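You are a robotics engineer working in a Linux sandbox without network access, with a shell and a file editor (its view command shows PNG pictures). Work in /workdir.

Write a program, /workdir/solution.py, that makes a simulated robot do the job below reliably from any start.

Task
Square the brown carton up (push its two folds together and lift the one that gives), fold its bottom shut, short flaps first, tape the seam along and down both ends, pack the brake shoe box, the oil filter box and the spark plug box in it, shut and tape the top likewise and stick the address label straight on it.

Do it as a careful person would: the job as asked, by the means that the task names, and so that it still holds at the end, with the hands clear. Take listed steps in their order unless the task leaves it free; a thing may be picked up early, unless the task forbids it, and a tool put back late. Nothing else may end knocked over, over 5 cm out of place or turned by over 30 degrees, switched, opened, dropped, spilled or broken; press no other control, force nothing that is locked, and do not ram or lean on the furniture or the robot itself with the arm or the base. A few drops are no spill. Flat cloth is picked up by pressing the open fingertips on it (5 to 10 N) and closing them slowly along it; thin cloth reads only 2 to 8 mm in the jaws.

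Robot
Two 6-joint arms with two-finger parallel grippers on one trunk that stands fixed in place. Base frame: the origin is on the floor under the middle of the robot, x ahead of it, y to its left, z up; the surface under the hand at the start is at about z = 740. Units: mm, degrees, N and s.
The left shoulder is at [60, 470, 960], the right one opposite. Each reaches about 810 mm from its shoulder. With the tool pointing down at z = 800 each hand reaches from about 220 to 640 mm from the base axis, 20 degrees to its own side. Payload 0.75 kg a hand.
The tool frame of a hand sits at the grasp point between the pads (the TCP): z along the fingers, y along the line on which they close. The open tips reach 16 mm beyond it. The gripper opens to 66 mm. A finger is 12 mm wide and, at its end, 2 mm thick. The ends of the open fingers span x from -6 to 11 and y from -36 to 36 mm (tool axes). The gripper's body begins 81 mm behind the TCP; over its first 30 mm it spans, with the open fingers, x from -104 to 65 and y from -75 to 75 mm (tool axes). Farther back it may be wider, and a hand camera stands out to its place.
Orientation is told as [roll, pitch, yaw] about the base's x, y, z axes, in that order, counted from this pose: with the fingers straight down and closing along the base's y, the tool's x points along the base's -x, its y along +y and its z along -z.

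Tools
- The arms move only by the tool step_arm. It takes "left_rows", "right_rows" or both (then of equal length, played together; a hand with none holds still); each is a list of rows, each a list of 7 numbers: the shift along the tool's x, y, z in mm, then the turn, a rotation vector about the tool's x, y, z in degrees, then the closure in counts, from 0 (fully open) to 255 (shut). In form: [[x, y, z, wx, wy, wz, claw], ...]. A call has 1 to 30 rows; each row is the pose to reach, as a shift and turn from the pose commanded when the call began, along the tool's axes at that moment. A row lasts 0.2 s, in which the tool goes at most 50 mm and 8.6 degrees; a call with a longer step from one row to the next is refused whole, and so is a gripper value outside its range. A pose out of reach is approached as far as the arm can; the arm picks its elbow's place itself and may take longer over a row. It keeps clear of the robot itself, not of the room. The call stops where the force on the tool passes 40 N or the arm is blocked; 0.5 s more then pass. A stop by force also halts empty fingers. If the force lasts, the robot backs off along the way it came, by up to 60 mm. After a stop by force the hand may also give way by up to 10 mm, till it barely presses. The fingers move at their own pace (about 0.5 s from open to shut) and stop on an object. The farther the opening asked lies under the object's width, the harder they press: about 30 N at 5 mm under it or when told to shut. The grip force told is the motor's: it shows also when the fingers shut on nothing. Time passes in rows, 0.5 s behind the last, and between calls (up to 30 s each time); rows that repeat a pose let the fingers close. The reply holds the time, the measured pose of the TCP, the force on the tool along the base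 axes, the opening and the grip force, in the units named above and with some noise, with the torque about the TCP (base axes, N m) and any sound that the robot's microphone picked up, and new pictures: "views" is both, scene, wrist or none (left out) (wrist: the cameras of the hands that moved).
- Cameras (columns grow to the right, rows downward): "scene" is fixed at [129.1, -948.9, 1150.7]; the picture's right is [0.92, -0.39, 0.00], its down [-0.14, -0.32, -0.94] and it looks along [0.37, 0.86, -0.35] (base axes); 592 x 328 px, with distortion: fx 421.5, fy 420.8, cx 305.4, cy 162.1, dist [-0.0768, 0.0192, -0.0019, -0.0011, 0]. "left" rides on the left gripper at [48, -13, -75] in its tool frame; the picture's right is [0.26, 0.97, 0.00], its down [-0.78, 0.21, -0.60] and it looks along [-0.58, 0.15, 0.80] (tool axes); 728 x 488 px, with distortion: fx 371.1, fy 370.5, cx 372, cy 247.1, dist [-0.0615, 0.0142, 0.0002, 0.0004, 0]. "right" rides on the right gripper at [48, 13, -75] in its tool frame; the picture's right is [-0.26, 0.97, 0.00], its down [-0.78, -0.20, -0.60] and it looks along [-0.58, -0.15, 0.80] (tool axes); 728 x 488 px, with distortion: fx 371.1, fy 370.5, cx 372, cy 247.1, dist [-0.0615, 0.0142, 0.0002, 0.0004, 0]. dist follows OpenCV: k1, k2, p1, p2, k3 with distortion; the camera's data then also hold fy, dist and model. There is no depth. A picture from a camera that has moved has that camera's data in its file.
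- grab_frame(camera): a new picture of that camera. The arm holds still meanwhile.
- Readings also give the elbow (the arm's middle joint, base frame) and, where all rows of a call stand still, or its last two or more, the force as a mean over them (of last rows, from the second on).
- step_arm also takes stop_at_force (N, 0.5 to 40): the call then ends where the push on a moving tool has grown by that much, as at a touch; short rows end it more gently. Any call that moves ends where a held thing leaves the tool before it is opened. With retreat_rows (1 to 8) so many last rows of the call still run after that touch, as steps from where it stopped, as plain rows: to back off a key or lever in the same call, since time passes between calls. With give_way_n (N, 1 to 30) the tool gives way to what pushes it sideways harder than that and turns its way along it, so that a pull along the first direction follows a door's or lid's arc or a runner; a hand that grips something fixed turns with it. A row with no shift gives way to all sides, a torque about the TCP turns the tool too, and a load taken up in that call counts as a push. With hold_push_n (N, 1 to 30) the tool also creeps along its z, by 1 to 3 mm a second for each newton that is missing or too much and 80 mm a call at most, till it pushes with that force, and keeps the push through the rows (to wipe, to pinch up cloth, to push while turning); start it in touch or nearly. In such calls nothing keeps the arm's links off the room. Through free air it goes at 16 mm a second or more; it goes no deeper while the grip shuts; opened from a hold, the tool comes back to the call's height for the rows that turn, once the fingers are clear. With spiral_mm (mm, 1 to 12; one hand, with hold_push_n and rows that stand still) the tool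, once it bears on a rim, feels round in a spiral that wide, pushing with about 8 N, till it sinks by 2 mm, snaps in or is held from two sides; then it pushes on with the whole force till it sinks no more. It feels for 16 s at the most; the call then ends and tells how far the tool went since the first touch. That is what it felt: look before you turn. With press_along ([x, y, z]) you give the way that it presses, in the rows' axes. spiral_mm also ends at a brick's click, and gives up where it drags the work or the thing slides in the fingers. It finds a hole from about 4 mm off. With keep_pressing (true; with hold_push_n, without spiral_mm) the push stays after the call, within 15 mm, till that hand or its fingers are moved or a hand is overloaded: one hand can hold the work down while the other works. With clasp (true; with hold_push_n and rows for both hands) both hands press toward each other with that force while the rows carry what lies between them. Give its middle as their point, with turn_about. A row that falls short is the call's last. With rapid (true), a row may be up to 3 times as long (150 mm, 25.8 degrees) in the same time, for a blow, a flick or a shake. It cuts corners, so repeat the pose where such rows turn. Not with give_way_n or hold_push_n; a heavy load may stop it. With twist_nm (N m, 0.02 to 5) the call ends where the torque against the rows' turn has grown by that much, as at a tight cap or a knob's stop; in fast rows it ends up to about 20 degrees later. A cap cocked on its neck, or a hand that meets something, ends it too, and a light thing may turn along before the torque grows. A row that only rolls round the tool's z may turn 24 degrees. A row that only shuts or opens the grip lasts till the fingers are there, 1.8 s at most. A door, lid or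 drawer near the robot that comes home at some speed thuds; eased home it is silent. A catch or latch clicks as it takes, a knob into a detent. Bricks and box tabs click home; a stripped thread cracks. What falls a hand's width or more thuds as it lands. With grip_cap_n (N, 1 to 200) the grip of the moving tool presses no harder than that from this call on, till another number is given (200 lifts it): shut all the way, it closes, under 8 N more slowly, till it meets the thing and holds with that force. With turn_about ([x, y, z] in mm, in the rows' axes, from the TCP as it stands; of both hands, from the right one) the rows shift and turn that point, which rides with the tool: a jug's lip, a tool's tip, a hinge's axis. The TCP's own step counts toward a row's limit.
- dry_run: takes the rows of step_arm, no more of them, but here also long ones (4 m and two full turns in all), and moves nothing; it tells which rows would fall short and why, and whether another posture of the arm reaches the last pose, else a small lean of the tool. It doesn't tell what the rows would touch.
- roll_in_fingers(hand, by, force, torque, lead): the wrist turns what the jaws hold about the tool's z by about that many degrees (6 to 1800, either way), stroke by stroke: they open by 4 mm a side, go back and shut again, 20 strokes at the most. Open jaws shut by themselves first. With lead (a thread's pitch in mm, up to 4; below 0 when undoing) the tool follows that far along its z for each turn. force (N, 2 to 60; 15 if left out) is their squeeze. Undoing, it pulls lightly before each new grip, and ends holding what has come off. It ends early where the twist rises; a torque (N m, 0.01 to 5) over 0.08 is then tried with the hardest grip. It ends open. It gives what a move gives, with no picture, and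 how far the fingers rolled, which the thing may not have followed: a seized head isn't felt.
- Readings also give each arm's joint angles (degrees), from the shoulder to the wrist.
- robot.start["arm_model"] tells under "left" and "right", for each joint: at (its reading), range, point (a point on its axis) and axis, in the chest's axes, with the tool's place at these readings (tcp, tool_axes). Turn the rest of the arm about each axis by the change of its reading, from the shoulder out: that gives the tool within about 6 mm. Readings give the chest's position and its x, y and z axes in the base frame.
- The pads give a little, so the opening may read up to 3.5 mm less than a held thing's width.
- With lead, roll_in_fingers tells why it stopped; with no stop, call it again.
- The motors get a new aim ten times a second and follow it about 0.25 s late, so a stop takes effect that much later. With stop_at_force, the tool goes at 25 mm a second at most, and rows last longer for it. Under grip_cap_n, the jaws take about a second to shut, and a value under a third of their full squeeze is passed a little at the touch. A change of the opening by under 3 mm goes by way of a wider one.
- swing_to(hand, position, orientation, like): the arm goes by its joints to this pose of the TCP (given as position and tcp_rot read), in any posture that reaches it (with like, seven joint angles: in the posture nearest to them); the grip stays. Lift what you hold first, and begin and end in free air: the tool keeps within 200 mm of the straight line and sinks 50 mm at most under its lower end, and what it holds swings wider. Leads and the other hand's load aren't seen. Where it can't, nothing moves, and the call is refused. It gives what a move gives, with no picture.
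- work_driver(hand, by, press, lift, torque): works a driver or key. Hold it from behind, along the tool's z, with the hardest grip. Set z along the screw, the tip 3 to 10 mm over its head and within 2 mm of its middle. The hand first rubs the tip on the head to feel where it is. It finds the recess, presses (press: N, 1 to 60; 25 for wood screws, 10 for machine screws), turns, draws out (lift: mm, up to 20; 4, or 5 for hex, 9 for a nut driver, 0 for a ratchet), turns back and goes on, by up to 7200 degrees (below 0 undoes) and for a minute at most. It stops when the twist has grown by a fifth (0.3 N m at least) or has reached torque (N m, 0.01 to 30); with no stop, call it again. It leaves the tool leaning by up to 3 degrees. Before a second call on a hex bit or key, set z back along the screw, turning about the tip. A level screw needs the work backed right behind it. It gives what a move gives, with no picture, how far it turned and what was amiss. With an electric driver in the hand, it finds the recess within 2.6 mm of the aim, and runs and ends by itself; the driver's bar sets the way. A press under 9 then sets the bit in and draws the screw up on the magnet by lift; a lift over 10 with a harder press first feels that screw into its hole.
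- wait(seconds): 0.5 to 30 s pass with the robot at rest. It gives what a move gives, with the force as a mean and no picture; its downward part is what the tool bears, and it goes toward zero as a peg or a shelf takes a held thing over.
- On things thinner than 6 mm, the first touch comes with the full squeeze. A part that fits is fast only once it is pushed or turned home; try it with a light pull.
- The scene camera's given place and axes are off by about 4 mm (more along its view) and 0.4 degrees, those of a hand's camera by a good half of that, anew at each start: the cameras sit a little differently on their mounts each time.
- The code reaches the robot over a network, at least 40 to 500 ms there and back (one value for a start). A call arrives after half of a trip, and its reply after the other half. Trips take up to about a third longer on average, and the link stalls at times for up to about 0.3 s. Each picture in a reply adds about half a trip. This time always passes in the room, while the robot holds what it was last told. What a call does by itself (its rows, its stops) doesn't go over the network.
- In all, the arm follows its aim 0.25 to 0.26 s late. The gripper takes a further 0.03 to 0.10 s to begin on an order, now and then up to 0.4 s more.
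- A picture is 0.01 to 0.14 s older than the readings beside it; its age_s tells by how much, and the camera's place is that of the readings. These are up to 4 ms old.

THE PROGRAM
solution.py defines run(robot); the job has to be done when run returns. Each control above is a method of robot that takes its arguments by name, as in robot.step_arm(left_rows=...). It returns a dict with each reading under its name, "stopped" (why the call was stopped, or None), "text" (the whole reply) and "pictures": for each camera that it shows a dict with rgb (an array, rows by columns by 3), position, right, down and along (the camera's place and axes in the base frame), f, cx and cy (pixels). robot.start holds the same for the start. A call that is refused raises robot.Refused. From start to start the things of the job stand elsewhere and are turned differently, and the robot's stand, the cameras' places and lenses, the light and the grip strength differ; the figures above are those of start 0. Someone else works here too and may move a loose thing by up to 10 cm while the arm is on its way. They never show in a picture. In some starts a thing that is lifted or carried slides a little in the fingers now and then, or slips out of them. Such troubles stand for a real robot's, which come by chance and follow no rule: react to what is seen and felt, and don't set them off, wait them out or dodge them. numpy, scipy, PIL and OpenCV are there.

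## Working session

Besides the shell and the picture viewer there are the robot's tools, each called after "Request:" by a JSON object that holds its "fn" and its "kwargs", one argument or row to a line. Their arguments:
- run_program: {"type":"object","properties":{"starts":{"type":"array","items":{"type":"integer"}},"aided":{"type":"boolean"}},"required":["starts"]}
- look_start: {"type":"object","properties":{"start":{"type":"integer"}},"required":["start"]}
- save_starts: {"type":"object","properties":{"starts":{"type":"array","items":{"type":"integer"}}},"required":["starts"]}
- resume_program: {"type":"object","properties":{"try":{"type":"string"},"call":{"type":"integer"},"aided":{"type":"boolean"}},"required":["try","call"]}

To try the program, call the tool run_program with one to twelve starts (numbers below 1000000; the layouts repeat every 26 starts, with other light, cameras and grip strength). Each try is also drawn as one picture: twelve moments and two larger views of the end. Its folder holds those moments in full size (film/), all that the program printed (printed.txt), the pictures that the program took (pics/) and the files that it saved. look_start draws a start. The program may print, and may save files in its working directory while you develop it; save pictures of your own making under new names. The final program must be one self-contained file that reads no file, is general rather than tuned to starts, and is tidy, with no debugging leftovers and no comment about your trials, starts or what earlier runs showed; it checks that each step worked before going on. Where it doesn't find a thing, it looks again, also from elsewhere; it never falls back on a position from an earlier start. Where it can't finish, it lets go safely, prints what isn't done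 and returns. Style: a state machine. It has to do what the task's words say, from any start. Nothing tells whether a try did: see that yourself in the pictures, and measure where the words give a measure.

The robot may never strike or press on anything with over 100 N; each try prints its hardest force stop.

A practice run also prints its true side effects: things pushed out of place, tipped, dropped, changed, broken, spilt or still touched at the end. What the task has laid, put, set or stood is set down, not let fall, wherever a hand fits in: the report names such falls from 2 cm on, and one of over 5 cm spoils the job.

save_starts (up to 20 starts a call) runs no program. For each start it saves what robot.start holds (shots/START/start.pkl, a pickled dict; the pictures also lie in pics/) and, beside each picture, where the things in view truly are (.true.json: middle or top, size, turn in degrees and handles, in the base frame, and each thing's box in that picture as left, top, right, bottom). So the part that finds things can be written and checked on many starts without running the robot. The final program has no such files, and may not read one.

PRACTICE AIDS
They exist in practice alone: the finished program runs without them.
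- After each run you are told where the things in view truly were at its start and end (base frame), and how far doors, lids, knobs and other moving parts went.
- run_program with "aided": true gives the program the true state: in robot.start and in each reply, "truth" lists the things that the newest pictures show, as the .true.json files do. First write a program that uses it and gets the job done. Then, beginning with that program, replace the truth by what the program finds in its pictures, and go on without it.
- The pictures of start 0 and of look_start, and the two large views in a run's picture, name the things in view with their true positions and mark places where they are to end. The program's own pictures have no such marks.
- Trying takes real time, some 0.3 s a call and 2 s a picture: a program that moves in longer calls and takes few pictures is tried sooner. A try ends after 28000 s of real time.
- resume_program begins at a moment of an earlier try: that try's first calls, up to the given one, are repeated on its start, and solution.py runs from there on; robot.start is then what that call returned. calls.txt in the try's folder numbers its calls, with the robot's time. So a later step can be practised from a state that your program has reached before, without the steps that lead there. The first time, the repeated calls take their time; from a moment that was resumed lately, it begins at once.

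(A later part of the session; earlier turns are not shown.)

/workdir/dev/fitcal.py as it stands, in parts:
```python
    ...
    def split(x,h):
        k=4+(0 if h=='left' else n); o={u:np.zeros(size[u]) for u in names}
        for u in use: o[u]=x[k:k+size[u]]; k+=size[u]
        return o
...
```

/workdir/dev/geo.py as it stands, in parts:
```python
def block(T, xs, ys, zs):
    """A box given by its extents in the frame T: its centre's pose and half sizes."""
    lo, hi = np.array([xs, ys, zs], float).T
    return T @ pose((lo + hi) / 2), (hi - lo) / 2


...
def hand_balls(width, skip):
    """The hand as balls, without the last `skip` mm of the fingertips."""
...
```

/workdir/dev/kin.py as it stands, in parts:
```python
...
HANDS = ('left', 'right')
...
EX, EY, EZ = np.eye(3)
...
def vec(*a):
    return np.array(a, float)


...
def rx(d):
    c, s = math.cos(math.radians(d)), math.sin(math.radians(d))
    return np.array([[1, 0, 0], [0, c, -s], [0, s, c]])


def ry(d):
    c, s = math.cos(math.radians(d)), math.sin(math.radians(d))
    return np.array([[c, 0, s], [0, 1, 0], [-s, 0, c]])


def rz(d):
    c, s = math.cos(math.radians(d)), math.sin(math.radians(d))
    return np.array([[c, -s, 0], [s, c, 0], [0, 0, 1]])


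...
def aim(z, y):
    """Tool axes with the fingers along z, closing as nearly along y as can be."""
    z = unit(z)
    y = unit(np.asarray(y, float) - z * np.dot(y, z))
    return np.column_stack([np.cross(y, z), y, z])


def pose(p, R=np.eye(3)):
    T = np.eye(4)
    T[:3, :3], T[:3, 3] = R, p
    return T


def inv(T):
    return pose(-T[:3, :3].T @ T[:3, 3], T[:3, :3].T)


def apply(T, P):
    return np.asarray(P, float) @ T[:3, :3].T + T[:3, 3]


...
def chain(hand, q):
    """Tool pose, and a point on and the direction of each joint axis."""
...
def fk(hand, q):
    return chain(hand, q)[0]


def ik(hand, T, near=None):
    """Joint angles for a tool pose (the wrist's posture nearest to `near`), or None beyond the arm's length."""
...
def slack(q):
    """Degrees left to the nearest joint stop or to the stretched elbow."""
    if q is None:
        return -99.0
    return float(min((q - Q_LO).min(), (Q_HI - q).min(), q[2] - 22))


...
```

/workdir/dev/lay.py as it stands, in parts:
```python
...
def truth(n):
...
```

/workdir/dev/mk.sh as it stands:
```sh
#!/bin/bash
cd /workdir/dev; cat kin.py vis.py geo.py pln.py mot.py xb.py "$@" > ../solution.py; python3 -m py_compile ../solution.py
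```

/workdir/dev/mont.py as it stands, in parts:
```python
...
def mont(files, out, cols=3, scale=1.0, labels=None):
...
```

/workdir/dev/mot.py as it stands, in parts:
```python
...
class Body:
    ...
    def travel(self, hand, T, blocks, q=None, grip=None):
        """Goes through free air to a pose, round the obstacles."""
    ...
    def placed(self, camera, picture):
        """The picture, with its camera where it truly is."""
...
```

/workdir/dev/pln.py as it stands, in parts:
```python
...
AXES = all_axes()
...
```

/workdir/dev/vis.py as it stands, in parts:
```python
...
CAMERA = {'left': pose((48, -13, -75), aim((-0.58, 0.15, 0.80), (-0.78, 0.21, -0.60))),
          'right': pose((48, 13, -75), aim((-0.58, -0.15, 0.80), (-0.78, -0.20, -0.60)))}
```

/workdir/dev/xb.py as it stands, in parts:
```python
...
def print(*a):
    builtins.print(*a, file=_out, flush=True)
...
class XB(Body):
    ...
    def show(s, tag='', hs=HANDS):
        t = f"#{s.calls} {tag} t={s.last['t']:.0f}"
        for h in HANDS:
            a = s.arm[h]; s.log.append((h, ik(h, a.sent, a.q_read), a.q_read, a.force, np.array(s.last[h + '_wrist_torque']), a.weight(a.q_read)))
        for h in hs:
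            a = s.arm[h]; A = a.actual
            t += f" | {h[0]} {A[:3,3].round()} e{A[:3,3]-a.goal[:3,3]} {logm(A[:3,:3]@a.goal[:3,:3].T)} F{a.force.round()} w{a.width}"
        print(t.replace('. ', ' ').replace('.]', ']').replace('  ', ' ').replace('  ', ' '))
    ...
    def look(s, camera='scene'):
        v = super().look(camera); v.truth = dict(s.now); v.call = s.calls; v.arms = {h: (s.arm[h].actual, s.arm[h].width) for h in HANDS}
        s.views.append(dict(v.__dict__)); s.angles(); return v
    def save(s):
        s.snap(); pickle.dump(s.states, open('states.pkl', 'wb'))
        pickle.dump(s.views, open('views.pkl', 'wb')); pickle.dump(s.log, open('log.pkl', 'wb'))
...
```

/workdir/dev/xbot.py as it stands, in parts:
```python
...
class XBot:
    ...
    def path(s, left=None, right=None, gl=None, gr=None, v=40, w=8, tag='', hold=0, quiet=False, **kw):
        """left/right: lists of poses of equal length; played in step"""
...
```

```bash
cd /workdir/runs; for r in 044 045; do cut -c1-200 ${r}_*/out.txt; done; cat ../shots/11/pics/000_scene.true.json | head -c 2500
```

```text
     bB=89 fB=89 lB=90 rB=90 carton[377, -64, 866] y-126 t90
     gun beta 81 play 6.5 tcp [-100.7  -12.7   33.5] roller in K [ 83.4 -66.3   3.1]
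     K [ 438.5 -109.7  866.3] X [-58. -81.  -0.] Y [  -0.    0. -100.] res 0.7
#201 start t=339 | l [512 -1 903] e[-3.8 -2.3 4.2] [-0.4 -0.2 -0.2] F[ 3 -2 -1] w0.0 | r [ 277 -345 1073] e[ 2.1 -0.6 1.1] [ 0.4 -0.3 -0.5] F[-3 -1 -1] w22.8
     K [ 438.5 -109.7  866.3] X [-58. -81.  -0.] Y [  -0.    0. -100.] res 0.7
     gun beta 81 play 6.5 tcp [-101.5  -11.3   34.1] roller in K [ 82.1 -66.4   2.6]
TXT heard: rip
#203 108 t=341 | l [512 -1 903] e[-3.7 -2.2 4.4] [-0.4 -0.2 -0.2] F[ 3 -3 -2] w0.0 | r [ 263 -365 1073] e[ 1.1 -0.5 0.2] [ 0.2 0.1 -0.3] F[4 0 4] w22.8
     K [ 438.3 -109.6  866.3] X [-58. -81.  -0.] Y [  -0.    0. -100.] res 0.7
     gun beta 81 play 6.3 tcp [-101.7  -11.8   33.5] roller in K [107.5 -65.3   3. ]
#205 a20 t=343 | l [510 -3 903] e[-5.9 -4.6 4.1] [-0.6 -0 -0.3] F[ 5 -2 -1] w0.0 | r [ 253 -373 1064] e[-2 -1.1 -6.9] [-0.8 1 0.1] F[2 1 0] w22.1
     bB=89 fB=89 lB=90 rB=90 carton[374, -67, 866] y-125 t90
     K [ 436.1 -112.3  866.3] X [-58. -81.   0.] Y [  -0.    0. -100.] res 0.5
     gun beta 81 play -2.5 tcp [-103.8  -13.6   33. ] roller in K [140.8 -23.7  -0.3]
#207 a45 t=345 | l [504 -8 903] e[-12.1 -9 4.1] [-0.4 0.3 -1.1] F[-7 6 -1] w0.0 | r [ 248 -380 1062] e[-0.7 -0.6 -4.5] [-0.2 1.2 0.3] F[-1 -1 -1] w22.4
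     bB=89 fB=89 lB=90 rB=90 carton[370, -71, 867] y-125 t90
     K [ 432.5 -116.   866.7] X [-58. -82.  -0.] Y [   0.    0. -100.] res 0.7
     gun beta 80 play -5.0 tcp [-104.1  -15.    33.4] roller in K [125.2 -44.3  -3.4]
#209 a70 t=347 | l [503 -9 903] e[-13 -10.5 4.4] [-0.3 0.1 -1.3] F[-4 7 -1] w0.0 | r [ 244 -386 1058] e[ 0.9 0.9 -2.6] [0.3 0.6 0.2] F[-1 -1 -2] w22.8
     bB=89 fB=89 lB=90 rB=90 carton[370, -73, 867] y-125 t90
     K [ 432.3 -117.8  866.8] X [-57. -82.  -0.] Y [   0.    0. -100.] res 0.6
     gun beta 81 play -6.4 tcp [-104.6  -15.3   32.9] roller in K [124.9 -46.6  -5.4]
TXT heard: rip
#211 a90 t=349 | l [503 -9 903] e[-12.8 -10.5 4.5] [-0.3 0.1 -1.2] F[-5 8 -0] w0.0 | r [ 242 -388 1052] e[ 0.4 1.1 -3 ] [0.2 0.6 0.5] F[-1 -2 -1] w22.8
     K [ 432.6 -118.1  866.9] X [-57. -82.  -0.] Y [   0.    0. -100.] res 0.6
     gun beta 80 play -6.5 tcp [-104.2  -16.3   33.4] roller in K [124.7 -46.7  -4.6]
#213 -12 t=351 | l [503 -9 903] e[-12.3 -10.5 4.5] [-0.3 -0 -1.1] F[ 0 4 -1] w0.0 | r [ 242 -389 1044] e[-0.4 0.9 -1.2] [0.3 0.4 0.4] F[-2 -4 0] w22.8
     bB=89 fB=89 lB=90 rB=90 carton[371, -73, 867] y-125 t90
     K [ 433.2 -117.9  866.9] X [-57. -82.  -0.] Y [   0.    0. -100.] res 0.8
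     gun beta 81 play -6.7 tcp [-104.3  -15.4   33. ] roller in K [125.6 -38.   -7.5]
TXT heard: rip
#215 -30 t=353 | l [504 -9 904] e[-12 -10.4 4.7] [-0.3 -0 -1.1] F[ 1 4 -2] w0.0 | r [ 242 -388 1027] e[-0.9 1.1 -1.4] [0.1 0.6 0.9] F[-2 -4 -0] w22.8
     K [ 433.5 -117.7  867. ] X [-57. -82.  -0.] Y [   0.    0. -100.] res 0.6
     gun beta 80 play -6.6 tcp [-104.3  -15.8   33.1] roller in K [125.2 -21.   -8.1]
TXT heard: rip
#217 -48 t=356 | l [504 -9 904] e[-11.8 -10.3 4.9] [-0.3 -0 -1.1] F[ 1 3 -1] w0.0 | r [ 243 -388 1009] e[ 0.2 1.4 -1.1] [-0 0.6 0.8] F[-4 -6 1] w22.8
     K [ 433.6 -117.6  867.2] X [-57. -82.  -1.] Y [   0.    1. -100.] res 0.5
     gun beta 81 play -6.5 tcp [-103.4  -16.4   33.2] roller in K [124.8  -4.2  -7.5]
#219 eased t=358 | l [512 -1 905] e[-4 -2 5.9] [-0.5 0.2 -0.3] F[-6 3 0] w0.0 | r [ 243 -388 1008] e[-0.4 1.5 -2.2] [0.1 0.5 0.9] F[-1 -1 -1] w22.8
     bB=89 fB=89 lB=90 rB=90 carton[371, -73, 866] y-125 t90
     K [ 433.8 -117.4  866.3] X [-57. -82.   0.] Y [  -0.   -0. -100.] res 0.7
     gun beta 81 play -5.9 tcp [-104.6  -15.7   32.6] roller in K [123.   -4.3  -8.5]
peek 1.1114603791639954
     bB=89 fB=89 lB=90 rB=90 rW=89 carton[371, -73, 866] y-125 t90
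     bB=89 fB=89 lB=90 lW=89 rB=90 carton[371, -73, 867] y-125 t90
     gun beta 81 play -6.5 tcp [-103.4  -16.4   33.2] roller in K [124.8  -4.2  -7.5]
     K [ 433.7 -117.8  867.2] X [-57. -82.  -1.] Y [   0.    1. -100.] res 0.6
#221 lean 54 t=361 | r [ 265 -370 1039] e[ 0.9 -0.4 0.3] [0.4 0.2 0 ] F[-1 -2 -8] w22.8
     bB=89 fB=89 lB=90 lW=89 rB=90 carton[373, -72, 867] y-125 t90
     K [ 435.4 -116.6  867.2] X [-57. -82.  -1.] Y [   0.    1. -100.] res 0.7
     gun beta 81 play -6.5 tcp [-103.7  -14.9   33.4] roller in K [126.   -1.5  -1.9]
#223 lean 46 t=364 | r [ 282 -347 1062] e[ 0.6 -0.2 -1.5] [-0.1 0.1 -0.2] F[-5 -3 -8] w22.8
     K [ 435.5 -116.6  867.4] X [-57. -82.  -1.] Y [   0.    1. -100.] res 0.7
     gun beta 81 play -6.7 tcp [-104.3  -14.8   32.9] roller in K [124.9   1.2   0.4]
TXT heard: snap
#225 lean 40 t=367 | r [ 292 -331 1080] e[ 0.5 -0.1 0.4] [-0 -0.4 -0.4] F[-7 -3 -8] w22.8
     K [ 435.8 -116.1  867.4] X [-57. -82.  -1.] Y [   1.    1. -100.] res 0.8
     gun beta 81 play -6.5 tcp [-104.5  -13.5   32.8] roller in K [125.3  -2.4   3.1]
#227 lean 34 t=369 | r [ 305 -314 1094] e[ 1.1 -1.7 0.9] [ 0.2 -0.6 -0.5] F[-4 -3 -8] w22.8
     bB=89 fB=89 lB=90 lW=89 rB=90 rW=89 carton[374, -71, 867] y-124 t90
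     K [ 436.8 -115.7  867.5] X [-57. -82.  -1.] Y [   1.    1. -100.] res 0.7
     gun beta 80 play -7.2 tcp [-104.5  -13.8   33.3] roller in K [129.7  -3.1   3.5]
#229 lean 26 t=372 | r [ 324 -290 1106] e[ 1.4 -1.6 0.2] [-0.2 -0.9 -0.3] F[ -7 -4 -10] w22.8
     bB=89 fB=89 lB=90 lW=89 rB=90 carton[376, -70, 868] y-124 t90
     K [ 439.4 -114.1  867.6] X [-56. -83.  -1.] Y [   1.    1. -100.] res 0.6
     gun beta 81 play -6.5 tcp [-103.8  -13.9   32.8] roller in K [130.4  -4.5   1.2]
#231 eased t=374 | r [ 324 -290 1107] e[ 1.5 -1.2 0.9] [-0.3 -0.7 -0.4] F[-4 -1 -7] w22.8
     bB=89 fB=89 lB=90 lW=89 rB=90 carton[377, -69, 866] y-124 t90
     K [ 440.1 -113.2  866.4] X [-56. -83.  -0.] Y [   0.    0. -100.] res 0.8
     gun beta 81 play -6.7 tcp [-104.1  -13.9   32.6] roller in K [132.5  -4.5   1.1]
#233 off t=376 | r [ 309 -307 1105] e[0.4 1.4 0.6] [ 0.2 -0.3 0 ] F[ 5 3 -1] w22.8
     K [ 440.1 -113.2  866.4] X [-56. -83.  -0.] Y [   0.    0. -100.] res 0.8
     gun beta 81 play -6.8 tcp [-103.7  -14.2   33.6] roller in K [156.9  -2.4  -0.3]
#235 up t=381 | r [ 287 -343 1235] e[ 0.3 -0.5 2.2] [ 0.3 -0.2 -1 ] F[ -4 1 -10] w22.8
     bB=89 fB=89 lB=90 lW=89 rB=90 rW=89 carton[377, -69, 866] y-124 t90
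     K [ 440.1 -113.2  866.3] X [-56. -83.  -0.] Y [   0.    0. -100.] res 0.8
     gun beta 81 play -6.6 tcp [-103.7  -15.6   32.7] roller in K [ 195.6 -134.6   -0.6]
peek 4.1807624529484375
     bB=89 fB=89 lB=90 rB=90 rW=89 carton[377, -69, 866] y-124 t90
{"time_s": 0.0, "things": [{"name": "brown carton", "centre": [440.0, -25.0, 742.0], "size": [220.0, 101.0, 4.0], "yaw": -90.0, "tilt": 0, "foot_top_z": [740.0, 743.0]}, {"name": "brake shoe box", "centre": [375.0, 225.0, 757.0], "size": [116.0, 54.0, 34.0], "yaw": 0.0, "tilt": 0, "foot_top_z": [740.0, 774.0], "box": [221, 166, 242, 205]}, {"name": "brown carton inside", "top": [395.0, -25.0, 818.0], "size": [208.0, 138.0], "yaw": -90.0}, {"name": "oil filter box", "centre": [446.0, 360.0, 760.0], "size": [50.0, 50.0, 40.0], "yaw": 148.0, "tilt": 0, "foot_top_z": [740.0, 780.0], "box": [174, 155, 200, 175]}, {"name": "spark plug box", "centre": [341.0, 160.0, 752.0], "size": [86.0, 24.0, 24.0], "yaw": 167.0, "tilt": 0, "foot_top_z": [740.0, 764.0], "box": [246, 181, 261, 211]}, {"name": "address label", "centre": [545.0, 220.0, 815.0], "size": [76.0, 114.0, 0.0], "yaw": -90.0, "tilt": 0, "foot_top_z": [814.0, 816.0], "box": [215, 106, 242, 145]}, {"name": "brown carton front bottom flap", "centre": [351.0, -25.0, 742.0], "handles": [[321.0, 11.0, 742.0]], "moves": "turns", "axis": [0.0, 1.0, 0.0], "pivot": [389.0, -25.0, 742.0], "now": 0.0, "shut_open": [90.0, 0.0], "box": [280, 180, 329, 204]}, {"name": "brown carton back bottom flap", "centre": [351.0, -175.0, 751.0], "handles": [[321.0, -211.0, 751.0]], "moves": "turns", "axis": [0.0, -1.0, 0.0], "pivot": [389.0, -175.0, 751.0], "now": 0.0, "shut_open": [90.0, 0.0], "box": [328, 174, 399, 199]}, {"name": "brown carton left bottom flap", "centre": [355.0, 10.0, 748.0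], "handles": [[325.0, -14.0, 749.0]], "moves": "turns", "axis": [0.0, -1.0, 0.03], "pivot": [393.0, 10.0, 748.0], "now": 0.0, "shut_open": [90.0, 0.0], "box": [279, 176, 316, 203]}, {"name": "brown carton back wall", "centre": [440.0, -175.0, 751.0], "moves": "turns", "axis": [-1.0, 0.0, 0.0], "pivot": [440.0, -285.0, 749.0], "now": 178.0, "shut_open": [90.0, 0.0], "box": [325, 142, 398, 175]}, {"name": "brown carton left wall", "centre": [440.0, 10.0, 748.0], "moves": "turns", "axis": [-1.0, 0.0, 0.0], "pivot": [440.0, -65.0, 749.0], "now": 2.0, "shut_open": [90.0, 0.0], "box": [276, 145, 327, 178]}, {"name": "label feeder", "centre": [571.0, 220.0, 777.0], "size": [120.0, 118.0, 75.0], "yaw": -90.0, "tilt": 0, "foot_top_z": [740.0, 815.0], "box": [208, 97, 252, 139]}, {"name": "brown carton front top flap", "centre": [529.0, -25.0, 742.0], "handles": [[559.0, -25.0, 742.0]], "moves": "turns", "axis": [0.0, -1.0, 0.0], "pivot": [491.0, -25.
```

```bash
cd /workdir/dev; cat > /tmp/l.py <<'E'
import sys; sys.path.insert(0,'/workdir/dev')
src=open('/workdir/dev/lay.py').read().split("if __name__")[0]; exec(src)
for n in range(26):
    T=truth(n); f=lambda k:(' '.join(f"{a:4.0f}" for a in (*T[k]['centre'][:2],T[k].get('yaw',0))) if k in T else '      -       ')
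    lf=[k for k in T if 'leaf' in k or 'sheet' in k or 'instr' in k]
    print(f'{n:2d} C',f('brown carton'),'| G',f('red tape gun'),'| F',f('label feeder'),'| b',f('brake shoe box'),'| o',f('oil filter box'),'| s',f('spark plug box'),'| L',f(lf[0]) if lf else '')
print(sorted({k for n in range(26) for k in truth(n)}))
E
python3 /tmp/l.py; python3 lay.py
```

```text
 0 C  451 -229  -75 | G       -        | F  555   13  -81 | b  408   72   19 | o  293  -15  180 | s  275  156  144 | L 
 1 C  496 -253 -109 | G  513 -665   18 | F  611  -24  -96 | b  485   39  107 | o  580  181   10 | s  405  -64    8 | L 
 2 C  340 -125  -90 | G  364 -526   10 | F  471  120  -90 | b  421  254  -86 | o  210  121   74 | s  336   25 -151 | L  729 -200  -90
 3 C  342 -106  -90 | G       -        | F  530  192  -63 | b  349  218   11 | o  322  329   47 | s  349  110  -30 | L 
 4 C  419 -138  -80 | G       -        | F       -        | b  257  340  179 | o  400  136 -180 | s  228   26  -51 | L 
 5 C  372 -103  -74 | G       -        | F  507  189  -81 | b  261  172  -42 | o  375  332 -121 | s  413   73 -168 | L  662 -126  -81
 6 C  490  -75  -90 | G  514 -476   10 | F  621  170  -90 | b  463  193   47 | o  466  339  -93 | s  429   62  -11 | L 
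 7 C  390  -25  -90 | G  414 -426   10 | F  521  220  -90 | b  325  225    0 | o  376  312  106 | s  283  136   77 | L 
 8 C  439  -42  -67 | G       -        | F  639  157 -105 | b  481  212   -7 | o  307  277   58 | s  381  118    8 | L 
 9 C  490 -125  -90 | G  514 -526   10 | F  621  120  -90 | b  433  308  -24 | o  582  229  -34 | s  440  102 -180 | L 
10 C  266 -115  -84 | G  352 -496   22 | F  546   83  -90 | b  324   99  -40 | o  389  241   60 | s  309  276  103 | L  656 -281  -96
11 C  440  -25  -90 | G  464 -426   10 | F  571  220  -90 | b  375  225    0 | o  446  360  148 | s  341  160  167 | L 
12 C  349  -24  -58 | G       -        | F       -        | b  284  284 -134 | o  418  360   -6 | s  259  156 -103 | L 
13 C  258 -171  -74 | G  436 -565   -8 | F  500   59  -94 | b  358  152   -7 | o  288  294   88 | s  385   19  100 | L  706 -226  -91
14 C  365  -26 -102 | G       -        | F  562  179  -72 | b  337  161  172 | o  440  224   -2 | s  275  310  129 | L 
15 C  390 -149  -83 | G       -        | F  632  149  -82 | b  396   89  -87 | o  465  244  -89 | s  504   20   77 | L 
16 C  344 -156  -77 | G  416 -479   22 | F  556  112  -75 | b  369  233 -129 | o  412   20 -172 | s  264   49   17 | L 
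17 C  417 -198 -105 | G       -        | F  471   70  -90 | b  275   75    0 | o  291  206   67 | s  259   -6  167 | L  729 -250  -90
18 C  407  -71  -72 | G       -        | F  636  119  -65 | b  404  360   72 | o  376  182  128 | s  482  124 -135 | L 
19 C  408  -44  -85 | G  437 -407   17 | F  515  207  -83 | b  401  340  -87 | o  269  347  -37 | s  337  188  -17 | L 
20 C  397 -103  -66 | G  550 -485    7 | F  643  100  -88 | b  475  146 -130 | o  341  168   57 | s  492  293  -27 | L 
21 C  385 -258    3 | G       -        | F  593    4  -71 | b  367  164   86 | o  456  120   29 | s  417  -15  -70 | L 
22 C  490 -125  -90 | G       -        | F  621  120  -90 | b  415  309    2 | o  403  202  -46 | s  491   28 -175 | L 
23 C  286 -221  -70 | G  381 -608  -11 | F  515   48  -90 | b  260  291  149 | o  365   51  113 | s  280  -35    0 | L  725 -296  -92
24 C  364 -185  -94 | G       -        | F  567   61  -82 | b  295  183   72 | o  419   84 -156 | s  411  174    6 | L  765 -147  -87
25 C  436 -156 -108 | G       -        | F  514  116  -69 | b  324  111  165 | o  452  238   82 | s  279   16  -29 | L 
['address label', 'brake shoe box', 'brown carton', 'brown carton back bottom flap', 'brown carton back top flap', 'brown carton back wall', 'brown carton front bottom flap', 'brown carton front top flap', 'brown carton inside', 'brown carton left bottom flap', 'brown carton left top flap', 'brown carton left wall', 'brown carton right bottom flap', 'brown carton right top flap', 'brown carton right wall', 'label feeder', 'leaflet', 'oil filter box', 'red tape gun', 'spark plug box']
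```

View /workdir/view/a.png

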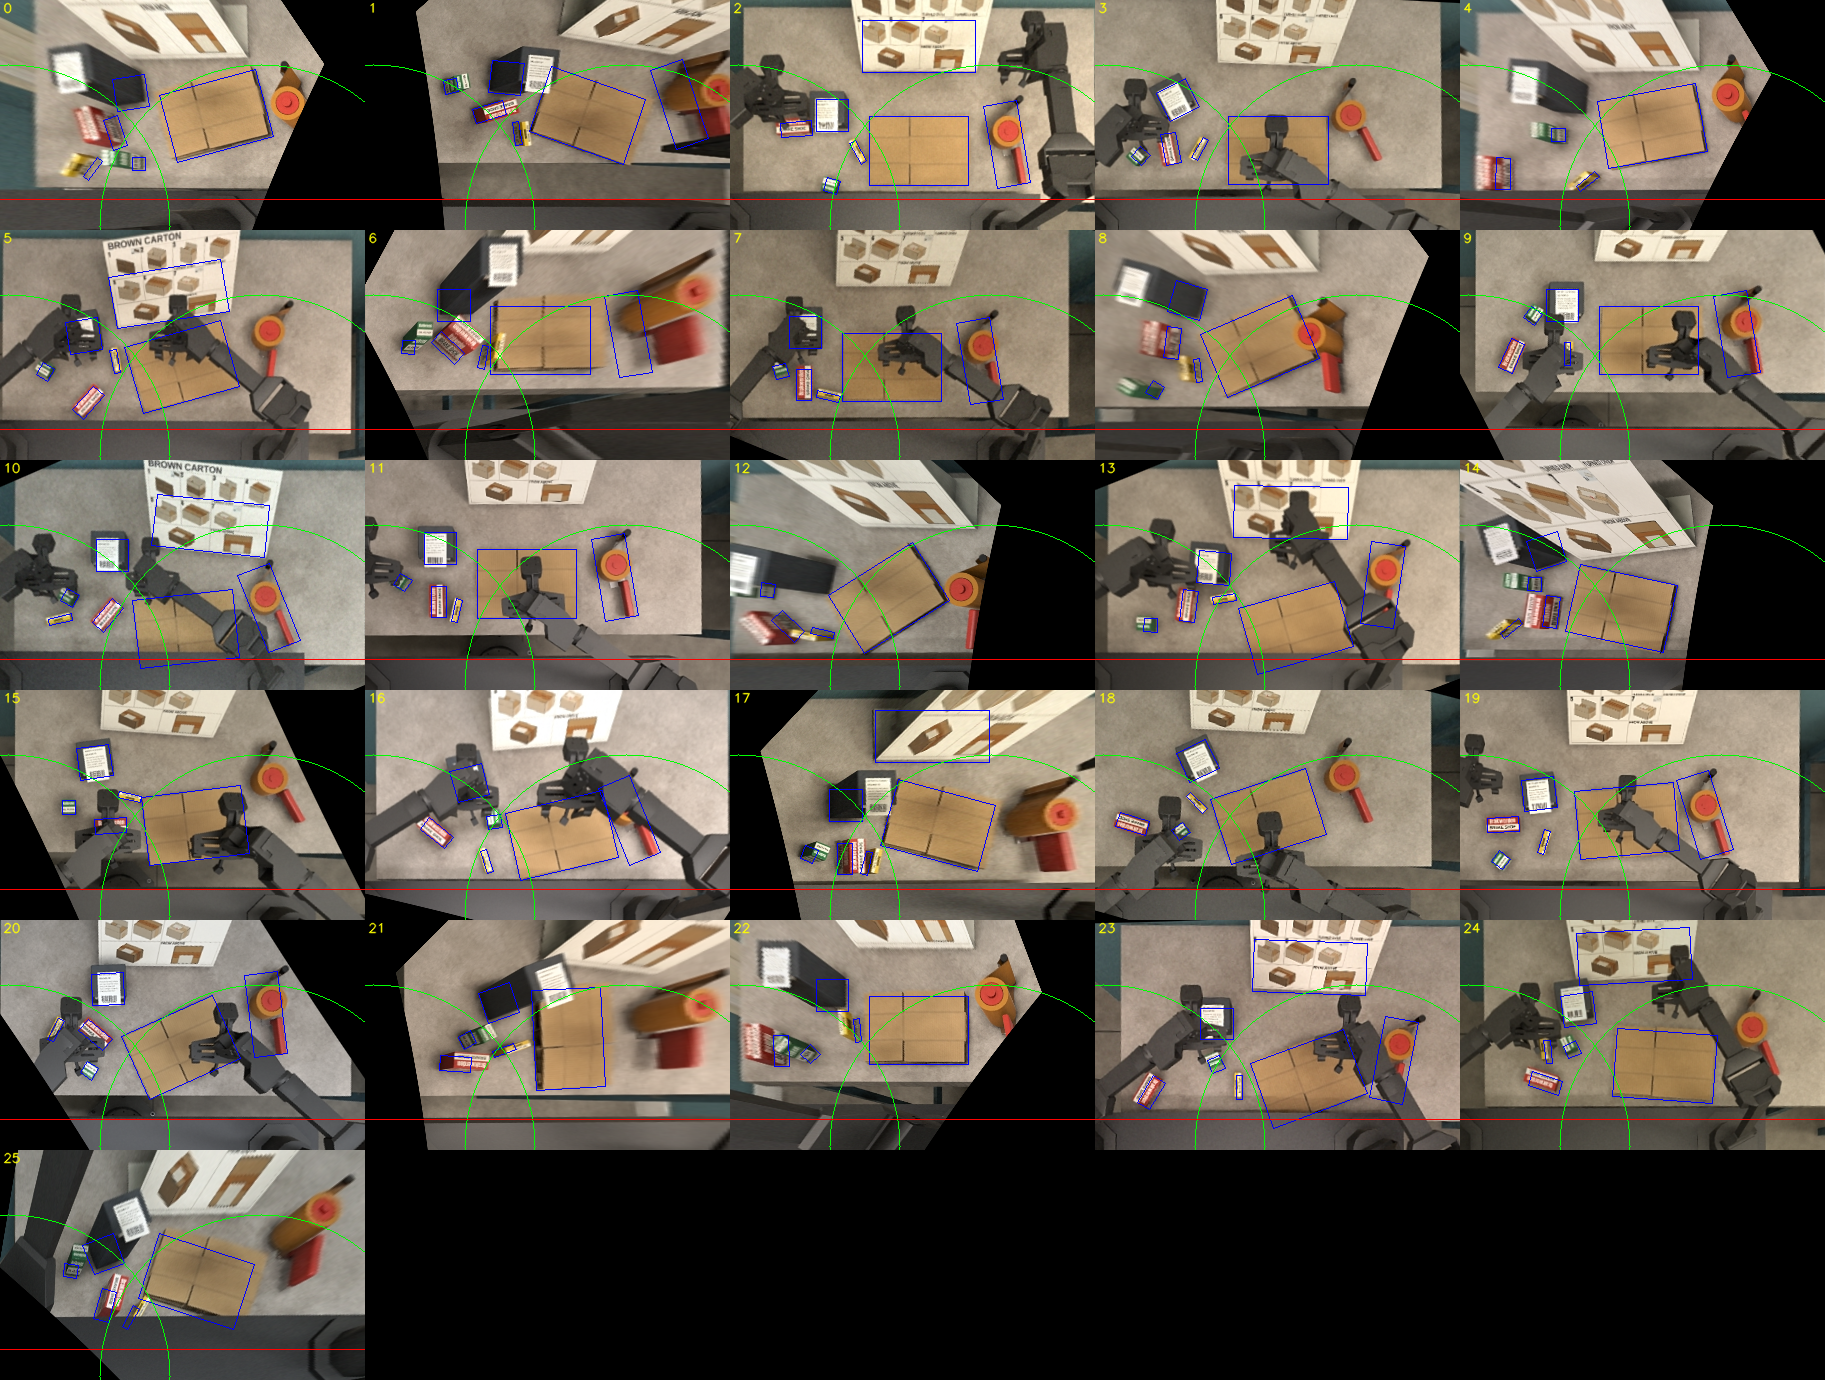

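```bash
cd /workdir/dev; cat mont.py; cat > /tmp/m.py <<'E'
exec(open('/workdir/dev/tools.py').read())
ims=[];L=[]
for n in range(26):
    S=pickle.load(open(f'/workdir/shots/{n}/start.pkl','rb')); p=S['pictures']['scene']
    print(n,p['rgb'].shape[:2],np.round(p['position']),round(p['f']),S['pictures']['left']['rgb'].shape[:2],round(S['pictures']['left']['f']),round(S['pictures']['right']['f']), np.round(np.array(S['chest position'])))
    if n<20: ims.append(cv2.resize(p['rgb'][...,::-1],(592,328)))
mont(ims,'/workdir/view/a.png',4,0.8)
E
python3 /tmp/m.py
```

```text
import sys, cv2, numpy as np
def mont(files, out, cols=3, scale=1.0, labels=None):
    ims=[]
    for i,f in enumerate(files):
        im=cv2.imread(f) if isinstance(f,str) else f
        if scale!=1: im=cv2.resize(im,None,fx=scale,fy=scale,interpolation=cv2.INTER_AREA if scale<1 else cv2.INTER_CUBIC)
        im=im.copy()
        lab=labels[i] if labels else (f[-34:] if isinstance(f,str) else str(i))
        cv2.putText(im,lab,(3,12),cv2.FONT_HERSHEY_SIMPLEX,0.42,(0,255,255),1,cv2.LINE_AA)
        ims.append(im)
    h=max(i.shape[0] for i in ims); w=max(i.shape[1] for i in ims)
    rows=(len(ims)+cols-1)//cols
    M=np.zeros((rows*h,cols*w,3),np.uint8)
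    for i,im in enumerate(ims):
        M[(i//cols)*h:(i//cols)*h+im.shape[0],(i%cols)*w:(i%cols)*w+im.shape[1]]=im
    cv2.imwrite(out,M)
if __name__=='__main__':
    mont(sys.argv[4:],sys.argv[1],int(sys.argv[2]),float(sys.argv[3]))
0 (328, 592) [ 129. -949. 1151.] 422 (488, 728) 371 371 [ -0.  -0. 960.]
1 (328, 592) [ 342.  673. 1228.] 408 (488, 728) 371 371 [ -0.  -0. 960.]
2 (328, 592) [ 130. -159. 1763.] 343 (488, 728) 371 371 [ -0.   0. 960.]
3 (328, 592) [ 241.  -10. 1818.] 321 (488, 728) 371 371 [  0.  -0. 960.]
4 (328, 592) [  81. -824. 1206.] 422 (488, 728) 371 371 [ -0.  -0. 960.]
5 (328, 592) [ -42.  -67. 2087.] 422 (488, 728) 371 371 [  0.  -0. 960.]
6 (328, 592) [  53.  783. 1083.] 422 (488, 728) 371 371 [ -0.  -0. 960.]
7 (328, 592) [  58.  162. 2087.] 422 (488, 728) 371 371 [ -0.  -0. 960.]
8 (328, 592) [   92. -1109.  1299.] 422 (488, 728) 371 371 [  0.  -0. 960.]
9 (328, 592) [ 291.  240. 1770.] 290 (488, 728) 371 371 [ -0.   0. 960.]
10 (328, 592) [ -48. -295. 2126.] 422 (488, 728) 371 371 [ -0.   0. 960.]
11 (328, 592) [ 310.    5. 1796.] 343 (488, 728) 371 371 [  0.  -0. 960.]
12 (328, 592) [ 273. -895. 1101.] 422 (488, 728) 371 371 [  0.  -0. 960.]
13 (328, 592) [  49. -264. 1770.] 335 (488, 728) 371 371 [ -0.   0. 960.]
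14 (328, 592) [ 249. -797. 1211.] 421 (488, 728) 371 371 [  0.   0. 960.]
15 (328, 592) [ 320.  134. 1716.] 360 (488, 728) 371 371 [  0.  -0. 960.]
16 (328, 592) [  27.   30. 1728.] 364 (488, 728) 371 371 [ -0.  -0. 960.]
17 (328, 592) [ 177.  685. 1186.] 422 (488, 728) 371 371 [  0.   0. 960.]
18 (328, 592) [ 323.   70. 1780.] 322 (488, 728) 371 371 [  0.   0. 960.]
19 (328, 592) [ 118.   46. 2124.] 422 (488, 728) 371 371 [  0.   0. 960.]
20 (328, 592) [ 298.  114. 1738.] 364 (488, 728) 371 371 [  0.   0. 960.]
21 (328, 592) [ 251.  741. 1094.] 422 (488, 728) 371 371 [ -0.  -0. 960.]
22 (328, 592) [  44. -775. 1159.] 422 (488, 728) 371 371 [ -0.  -0. 960.]
23 (328, 592) [ 146. -129. 1842.] 324 (488, 728) 371 371 [ -0.  -0. 960.]
24 (328, 592) [ -35. -133. 2046.] 422 (488, 728) 371 371 [  0.  -0. 960.]
25 (328, 592) [-184.  507. 1184.] 422 (488, 728) 371 371 [ -0.   0. 960.]
```

View /workdir/view/a.png

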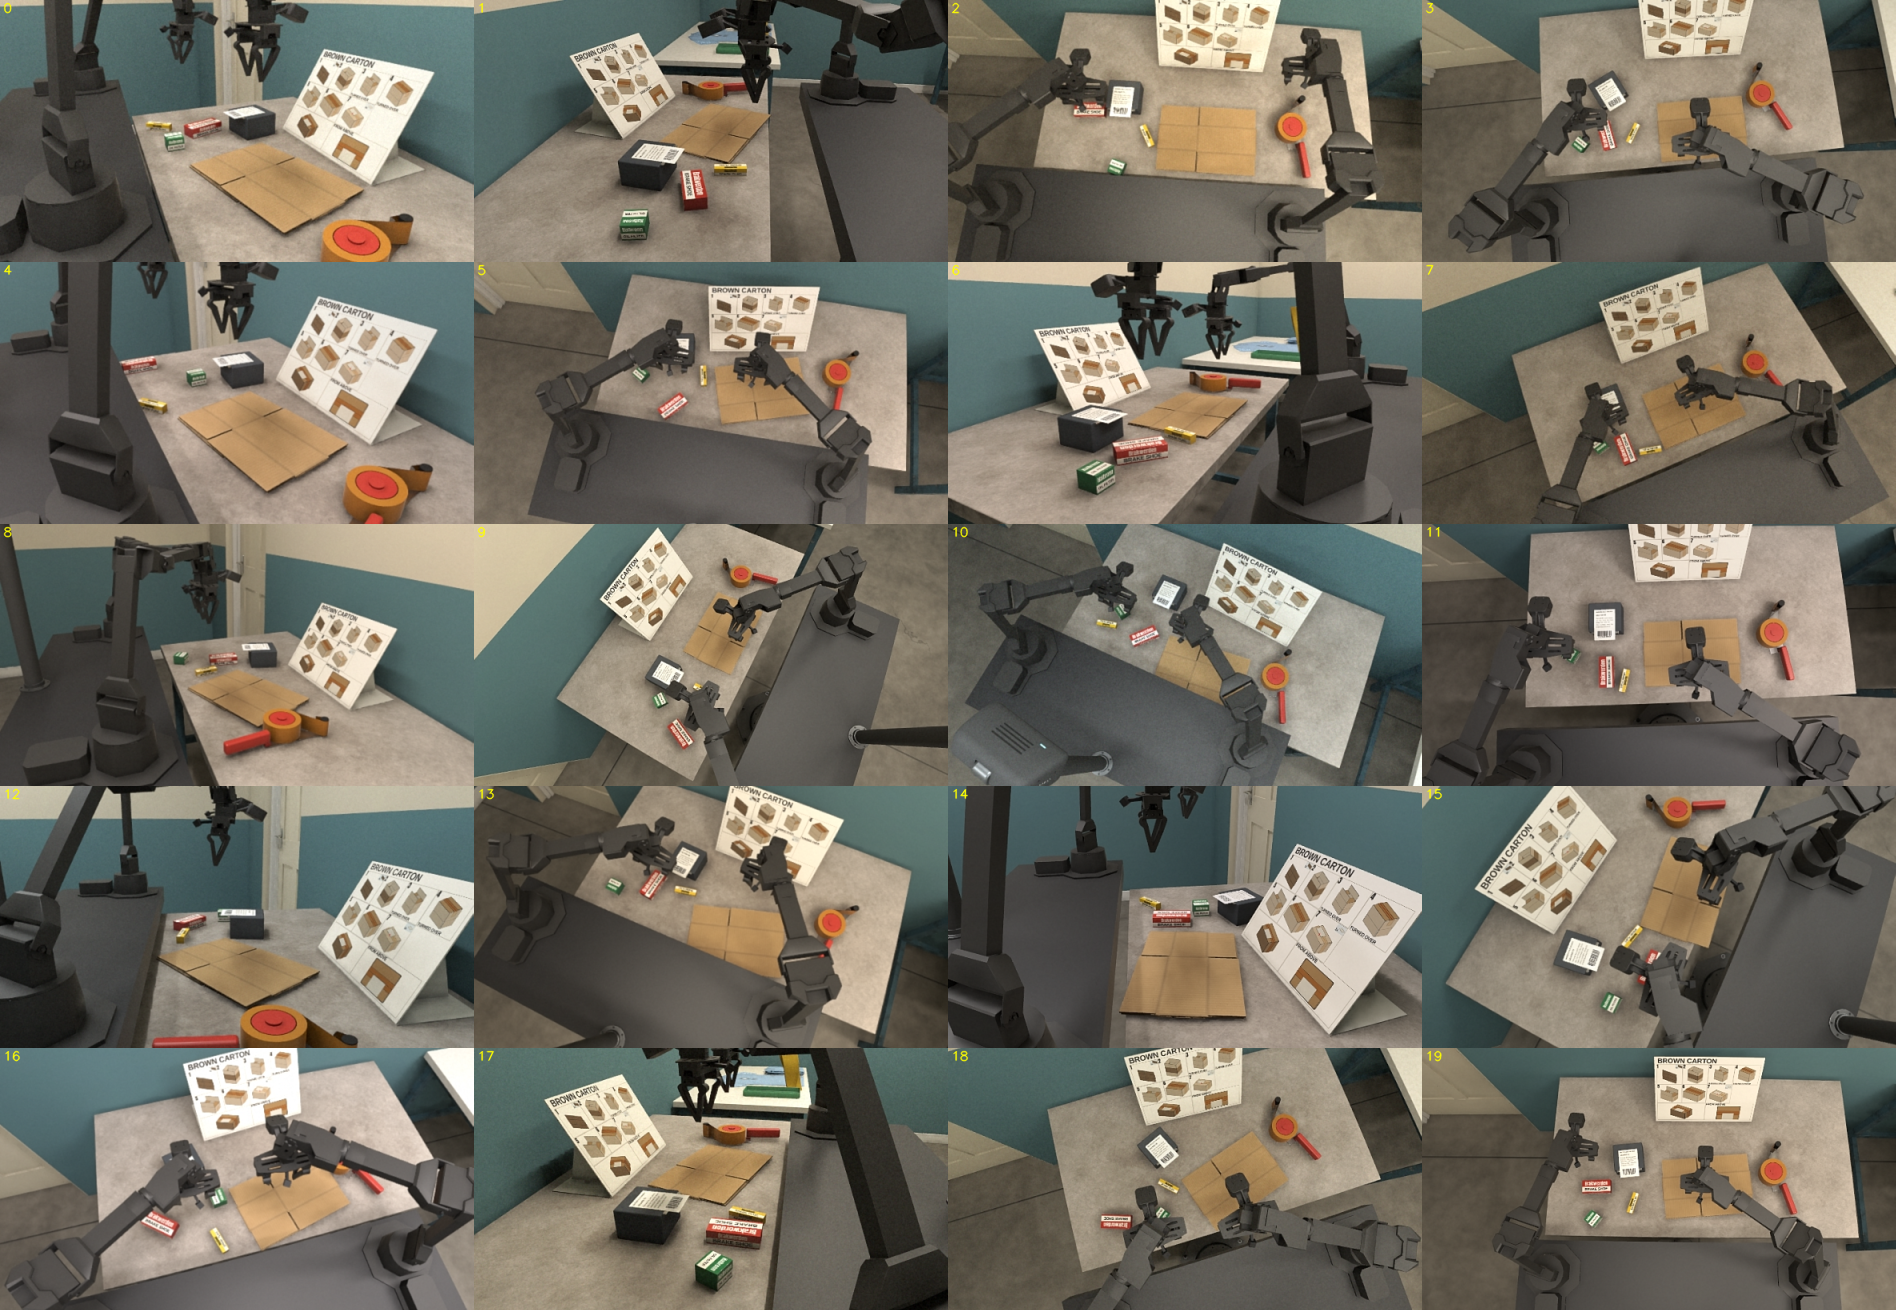

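```bash
cd /workdir/dev
cat > design.py <<'E'
for f in 'kin vis geo pln'.split(): exec(open(f'/workdir/dev/{f}.py').read())
np.set_printoptions(suppress=True, precision=1, linewidth=200)
rng=np.random.default_rng(int(__import__('sys').argv[1]))
def jac(h,q,local):
    T,P,A=chain(h,q); p=apply(T,local)
    return np.vstack([np.cross(A,p-P).T*math.pi/180,A.T]),T,p
def info(h,q):
    J,T,p=jac(h,q,CAMERA[h][:3,3]); C=T[:3,:3]
    M=np.zeros((6,27)); k=0 if h=='left' else 12
    M[:,k:k+6]=J; M[:3,k+6:k+9]=C; M[3:,k+9:k+12]=C
    M[0,24]=M[1,25]=1; M[:3,26]=np.cross(EZ,p-vec(400,0,0))*math.pi/180; M[5,26]=1
    M=M/vec(.8,.8,.8,.15,.15,.15)[:,None]
    return M.T@M
def cands(h,n,ty):
    out=[]; s=1 if h=='left' else -1
    while len(out)<n:
        tgt=vec(rng.uniform(380,470),rng.uniform(*ty),740)
        tilt,az=rng.uniform(0,38),rng.uniform(0,360); d=rz(az)@ry(tilt)@-EZ; pos=tgt-d*rng.uniform(250,330)
        R=aim(d,rz(rng.uniform(0,360))@EY)@rx(-14); T=pose(pos,R)@inv(CAMERA[h])
        for near in (vec(0,0,90,0,60,0),):
            q=ik(h,T)
            if slack(q)<10 or abs(q[4])<20 or q[1]>52 or abs(q[3])>100 or abs(q[5])>130: continue
            P=apply(T,hand_balls(66,0)[:,:3])
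            if P[:,2].min()<885 or P[:,0].max()>530 or P[:,0].min()<170: continue
            out.append((q,tgt,info(h,q)))
    return out
W=np.zeros((27,27)); n=0
for h in HANDS:
    s=1 if h=='left' else -1; k=0 if h=='left' else 12; m=0
    while m<200:
        T=pose(vec(rng.uniform(330,500),s*rng.uniform(-50,200),rng.uniform(750,900)),AXES[rng.integers(len(AXES))]); q=ik(h,T)
        if slack(q)<5 or s*T[1,2]>0.1: continue
        J=np.zeros((3,27)); J[:,k:k+6]=jac(h,q,vec(0,0,15))[0][:3]; W+=J.T@J; m+=1; n+=1
W/=n
prior=np.diag(1/np.r_[np.tile([2]*6+[.5]*3+[.25]*3,2),1e3,1e3,1e3]**2)
zones={'left':[(200,300),(120,220),(60,200),(20,120),(-30,60),(-120,-30)],'right':[(-560,-480),(-460,-360),(-380,-200),(-200,-80),(-80,0),(0,80)]}
C={(h,i):cands(h,120,z) for h in HANDS for i,z in enumerate(zones[h])}
S={k:c[0] for k,c in C.items()}
def cost(S): return math.sqrt(np.trace(W@np.linalg.inv(prior+sum(s[2] for s in S.values()))))
print(cost(S))
for it in range(3):
    for k in C: S[k]=min(C[k],key=lambda c:cost({**S,k:c}))
    print(cost(S))
for k,s in S.items(): print(k,s[0].round().astype(int).tolist(),s[1][:2].round(),(fk(k[0],s[0])@CAMERA[k[0]])[:3,3].round())
E
python3 design.py 0
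```

```text
1.599744581115237
0.9168883621714787
0.9034657407433051
0.895523667359551
('left', 0) [14, 7, 119, -52, 70, -62] [408. 286.] [ 425.  430. 1025.]
('left', 1) [-9, 10, 116, -58, 50, -116] [415. 137.] [ 476.  317. 1000.]
('left', 2) [-66, 50, 42, 31, 95, 127] [401.  80.] [ 391.   -9. 1007.]
('left', 3) [-45, 50, 37, 6, 110, 42] [418. 120.] [ 426.  146. 1018.]
('left', 4) [-69, 24, 82, 14, 58, -107] [397.   9.] [ 230.  -26. 1007.]
('left', 5) [-67, 22, 96, 57, 34, 105] [464. -65.] [ 346.   21. 1031.]
('right', 0) [-60, 7, 125, 49, 81, 19] [ 410. -515.] [ 293. -638. 1016.]
('right', 1) [34, 28, 82, -33, 99, -70] [ 427. -435.] [ 452. -327. 1038.]
('right', 2) [54, 42, 57, -37, 100, -98] [ 460. -239.] [ 448. -129. 1031.]
('right', 3) [47, 47, 44, 3, 103, 91] [ 399. -165.] [391. -35. 993.]
('right', 4) [62, 42, 49, -6, 85, 84] [419. -18.] [ 288.   46. 1009.]
('right', 5) [36, 16, 113, 87, 24, 81] [460.  31.] [ 432. -143. 1009.]
```

```bash
cd /workdir/dev; cat > e_s.py <<'E'
SURVEY = {'left': [(14, 7, 119, -52, 70, -62), (-9, 10, 116, -58, 50, -116), (-69, 24, 82, 14, 58, -107), (-45, 50, 37, 6, 110, 42), (-66, 50, 42, 31, 95, 127), (-67, 22, 96, 57, 34, 105)],
          'right': [(34, 28, 82, -33, 99, -70), (54, 42, 57, -37, 100, -98), (47, 47, 44, 3, 103, 91), (62, 42, 49, -6, 85, 84), (36, 16, 113, 87, 24, 81), (-60, 7, 125, 49, 81, 19)]}
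PARK = vec(0, -20, 115, 0, 80, 0)
def run(robot):
    b = XB(robot, None)
    try:
        t0 = time.time(); b.v['start'] = {h: dict(b.placed(h, robot.start['pictures'][h]).__dict__) for h in (*HANDS, 'scene')}
        pickle.dump(b.v.pop('start'), open('start.pkl', 'wb'))
        W = [block(np.eye(4), (100, 900), (-900, 900), (740, 830)), block(np.eye(4), (570, 900), (-550, 150), (740, 1005))]
        b.travel('right', fk('right', PARK), W, q=PARK)
        for h in HANDS:
            for q in SURVEY[h]:
                q = vec(*q); b.travel(h, fk(h, q), W, q=q); b.look(h); b.show('', [h])
            b.travel(h, fk(h, PARK), W, q=PARK)
        b.look(); print(time.time() - t0, time.process_time())
        pickle.dump(b.truth, open('truth.pkl', 'wb'))
    except Exception: print(traceback.format_exc())
    b.save()
E
./mk.sh e_s.py && python3 dry.py 5; cat /tmp/dry/out.txt | tail -3
```

```text
DRY: ok
#25 t=59 | r [ 430 -104 940] e[ 2.7 -0.9 15.2] [ 1.1 -1.5 -0.3] F[-0 0 0] w66.0
#27 t=66 | r [ 316 -618 939] e[-1 -0.5 5.9] [-1 -0.8 0.2] F[-0 0 0] w66.0
0.38655924797058105 0.989527865
```

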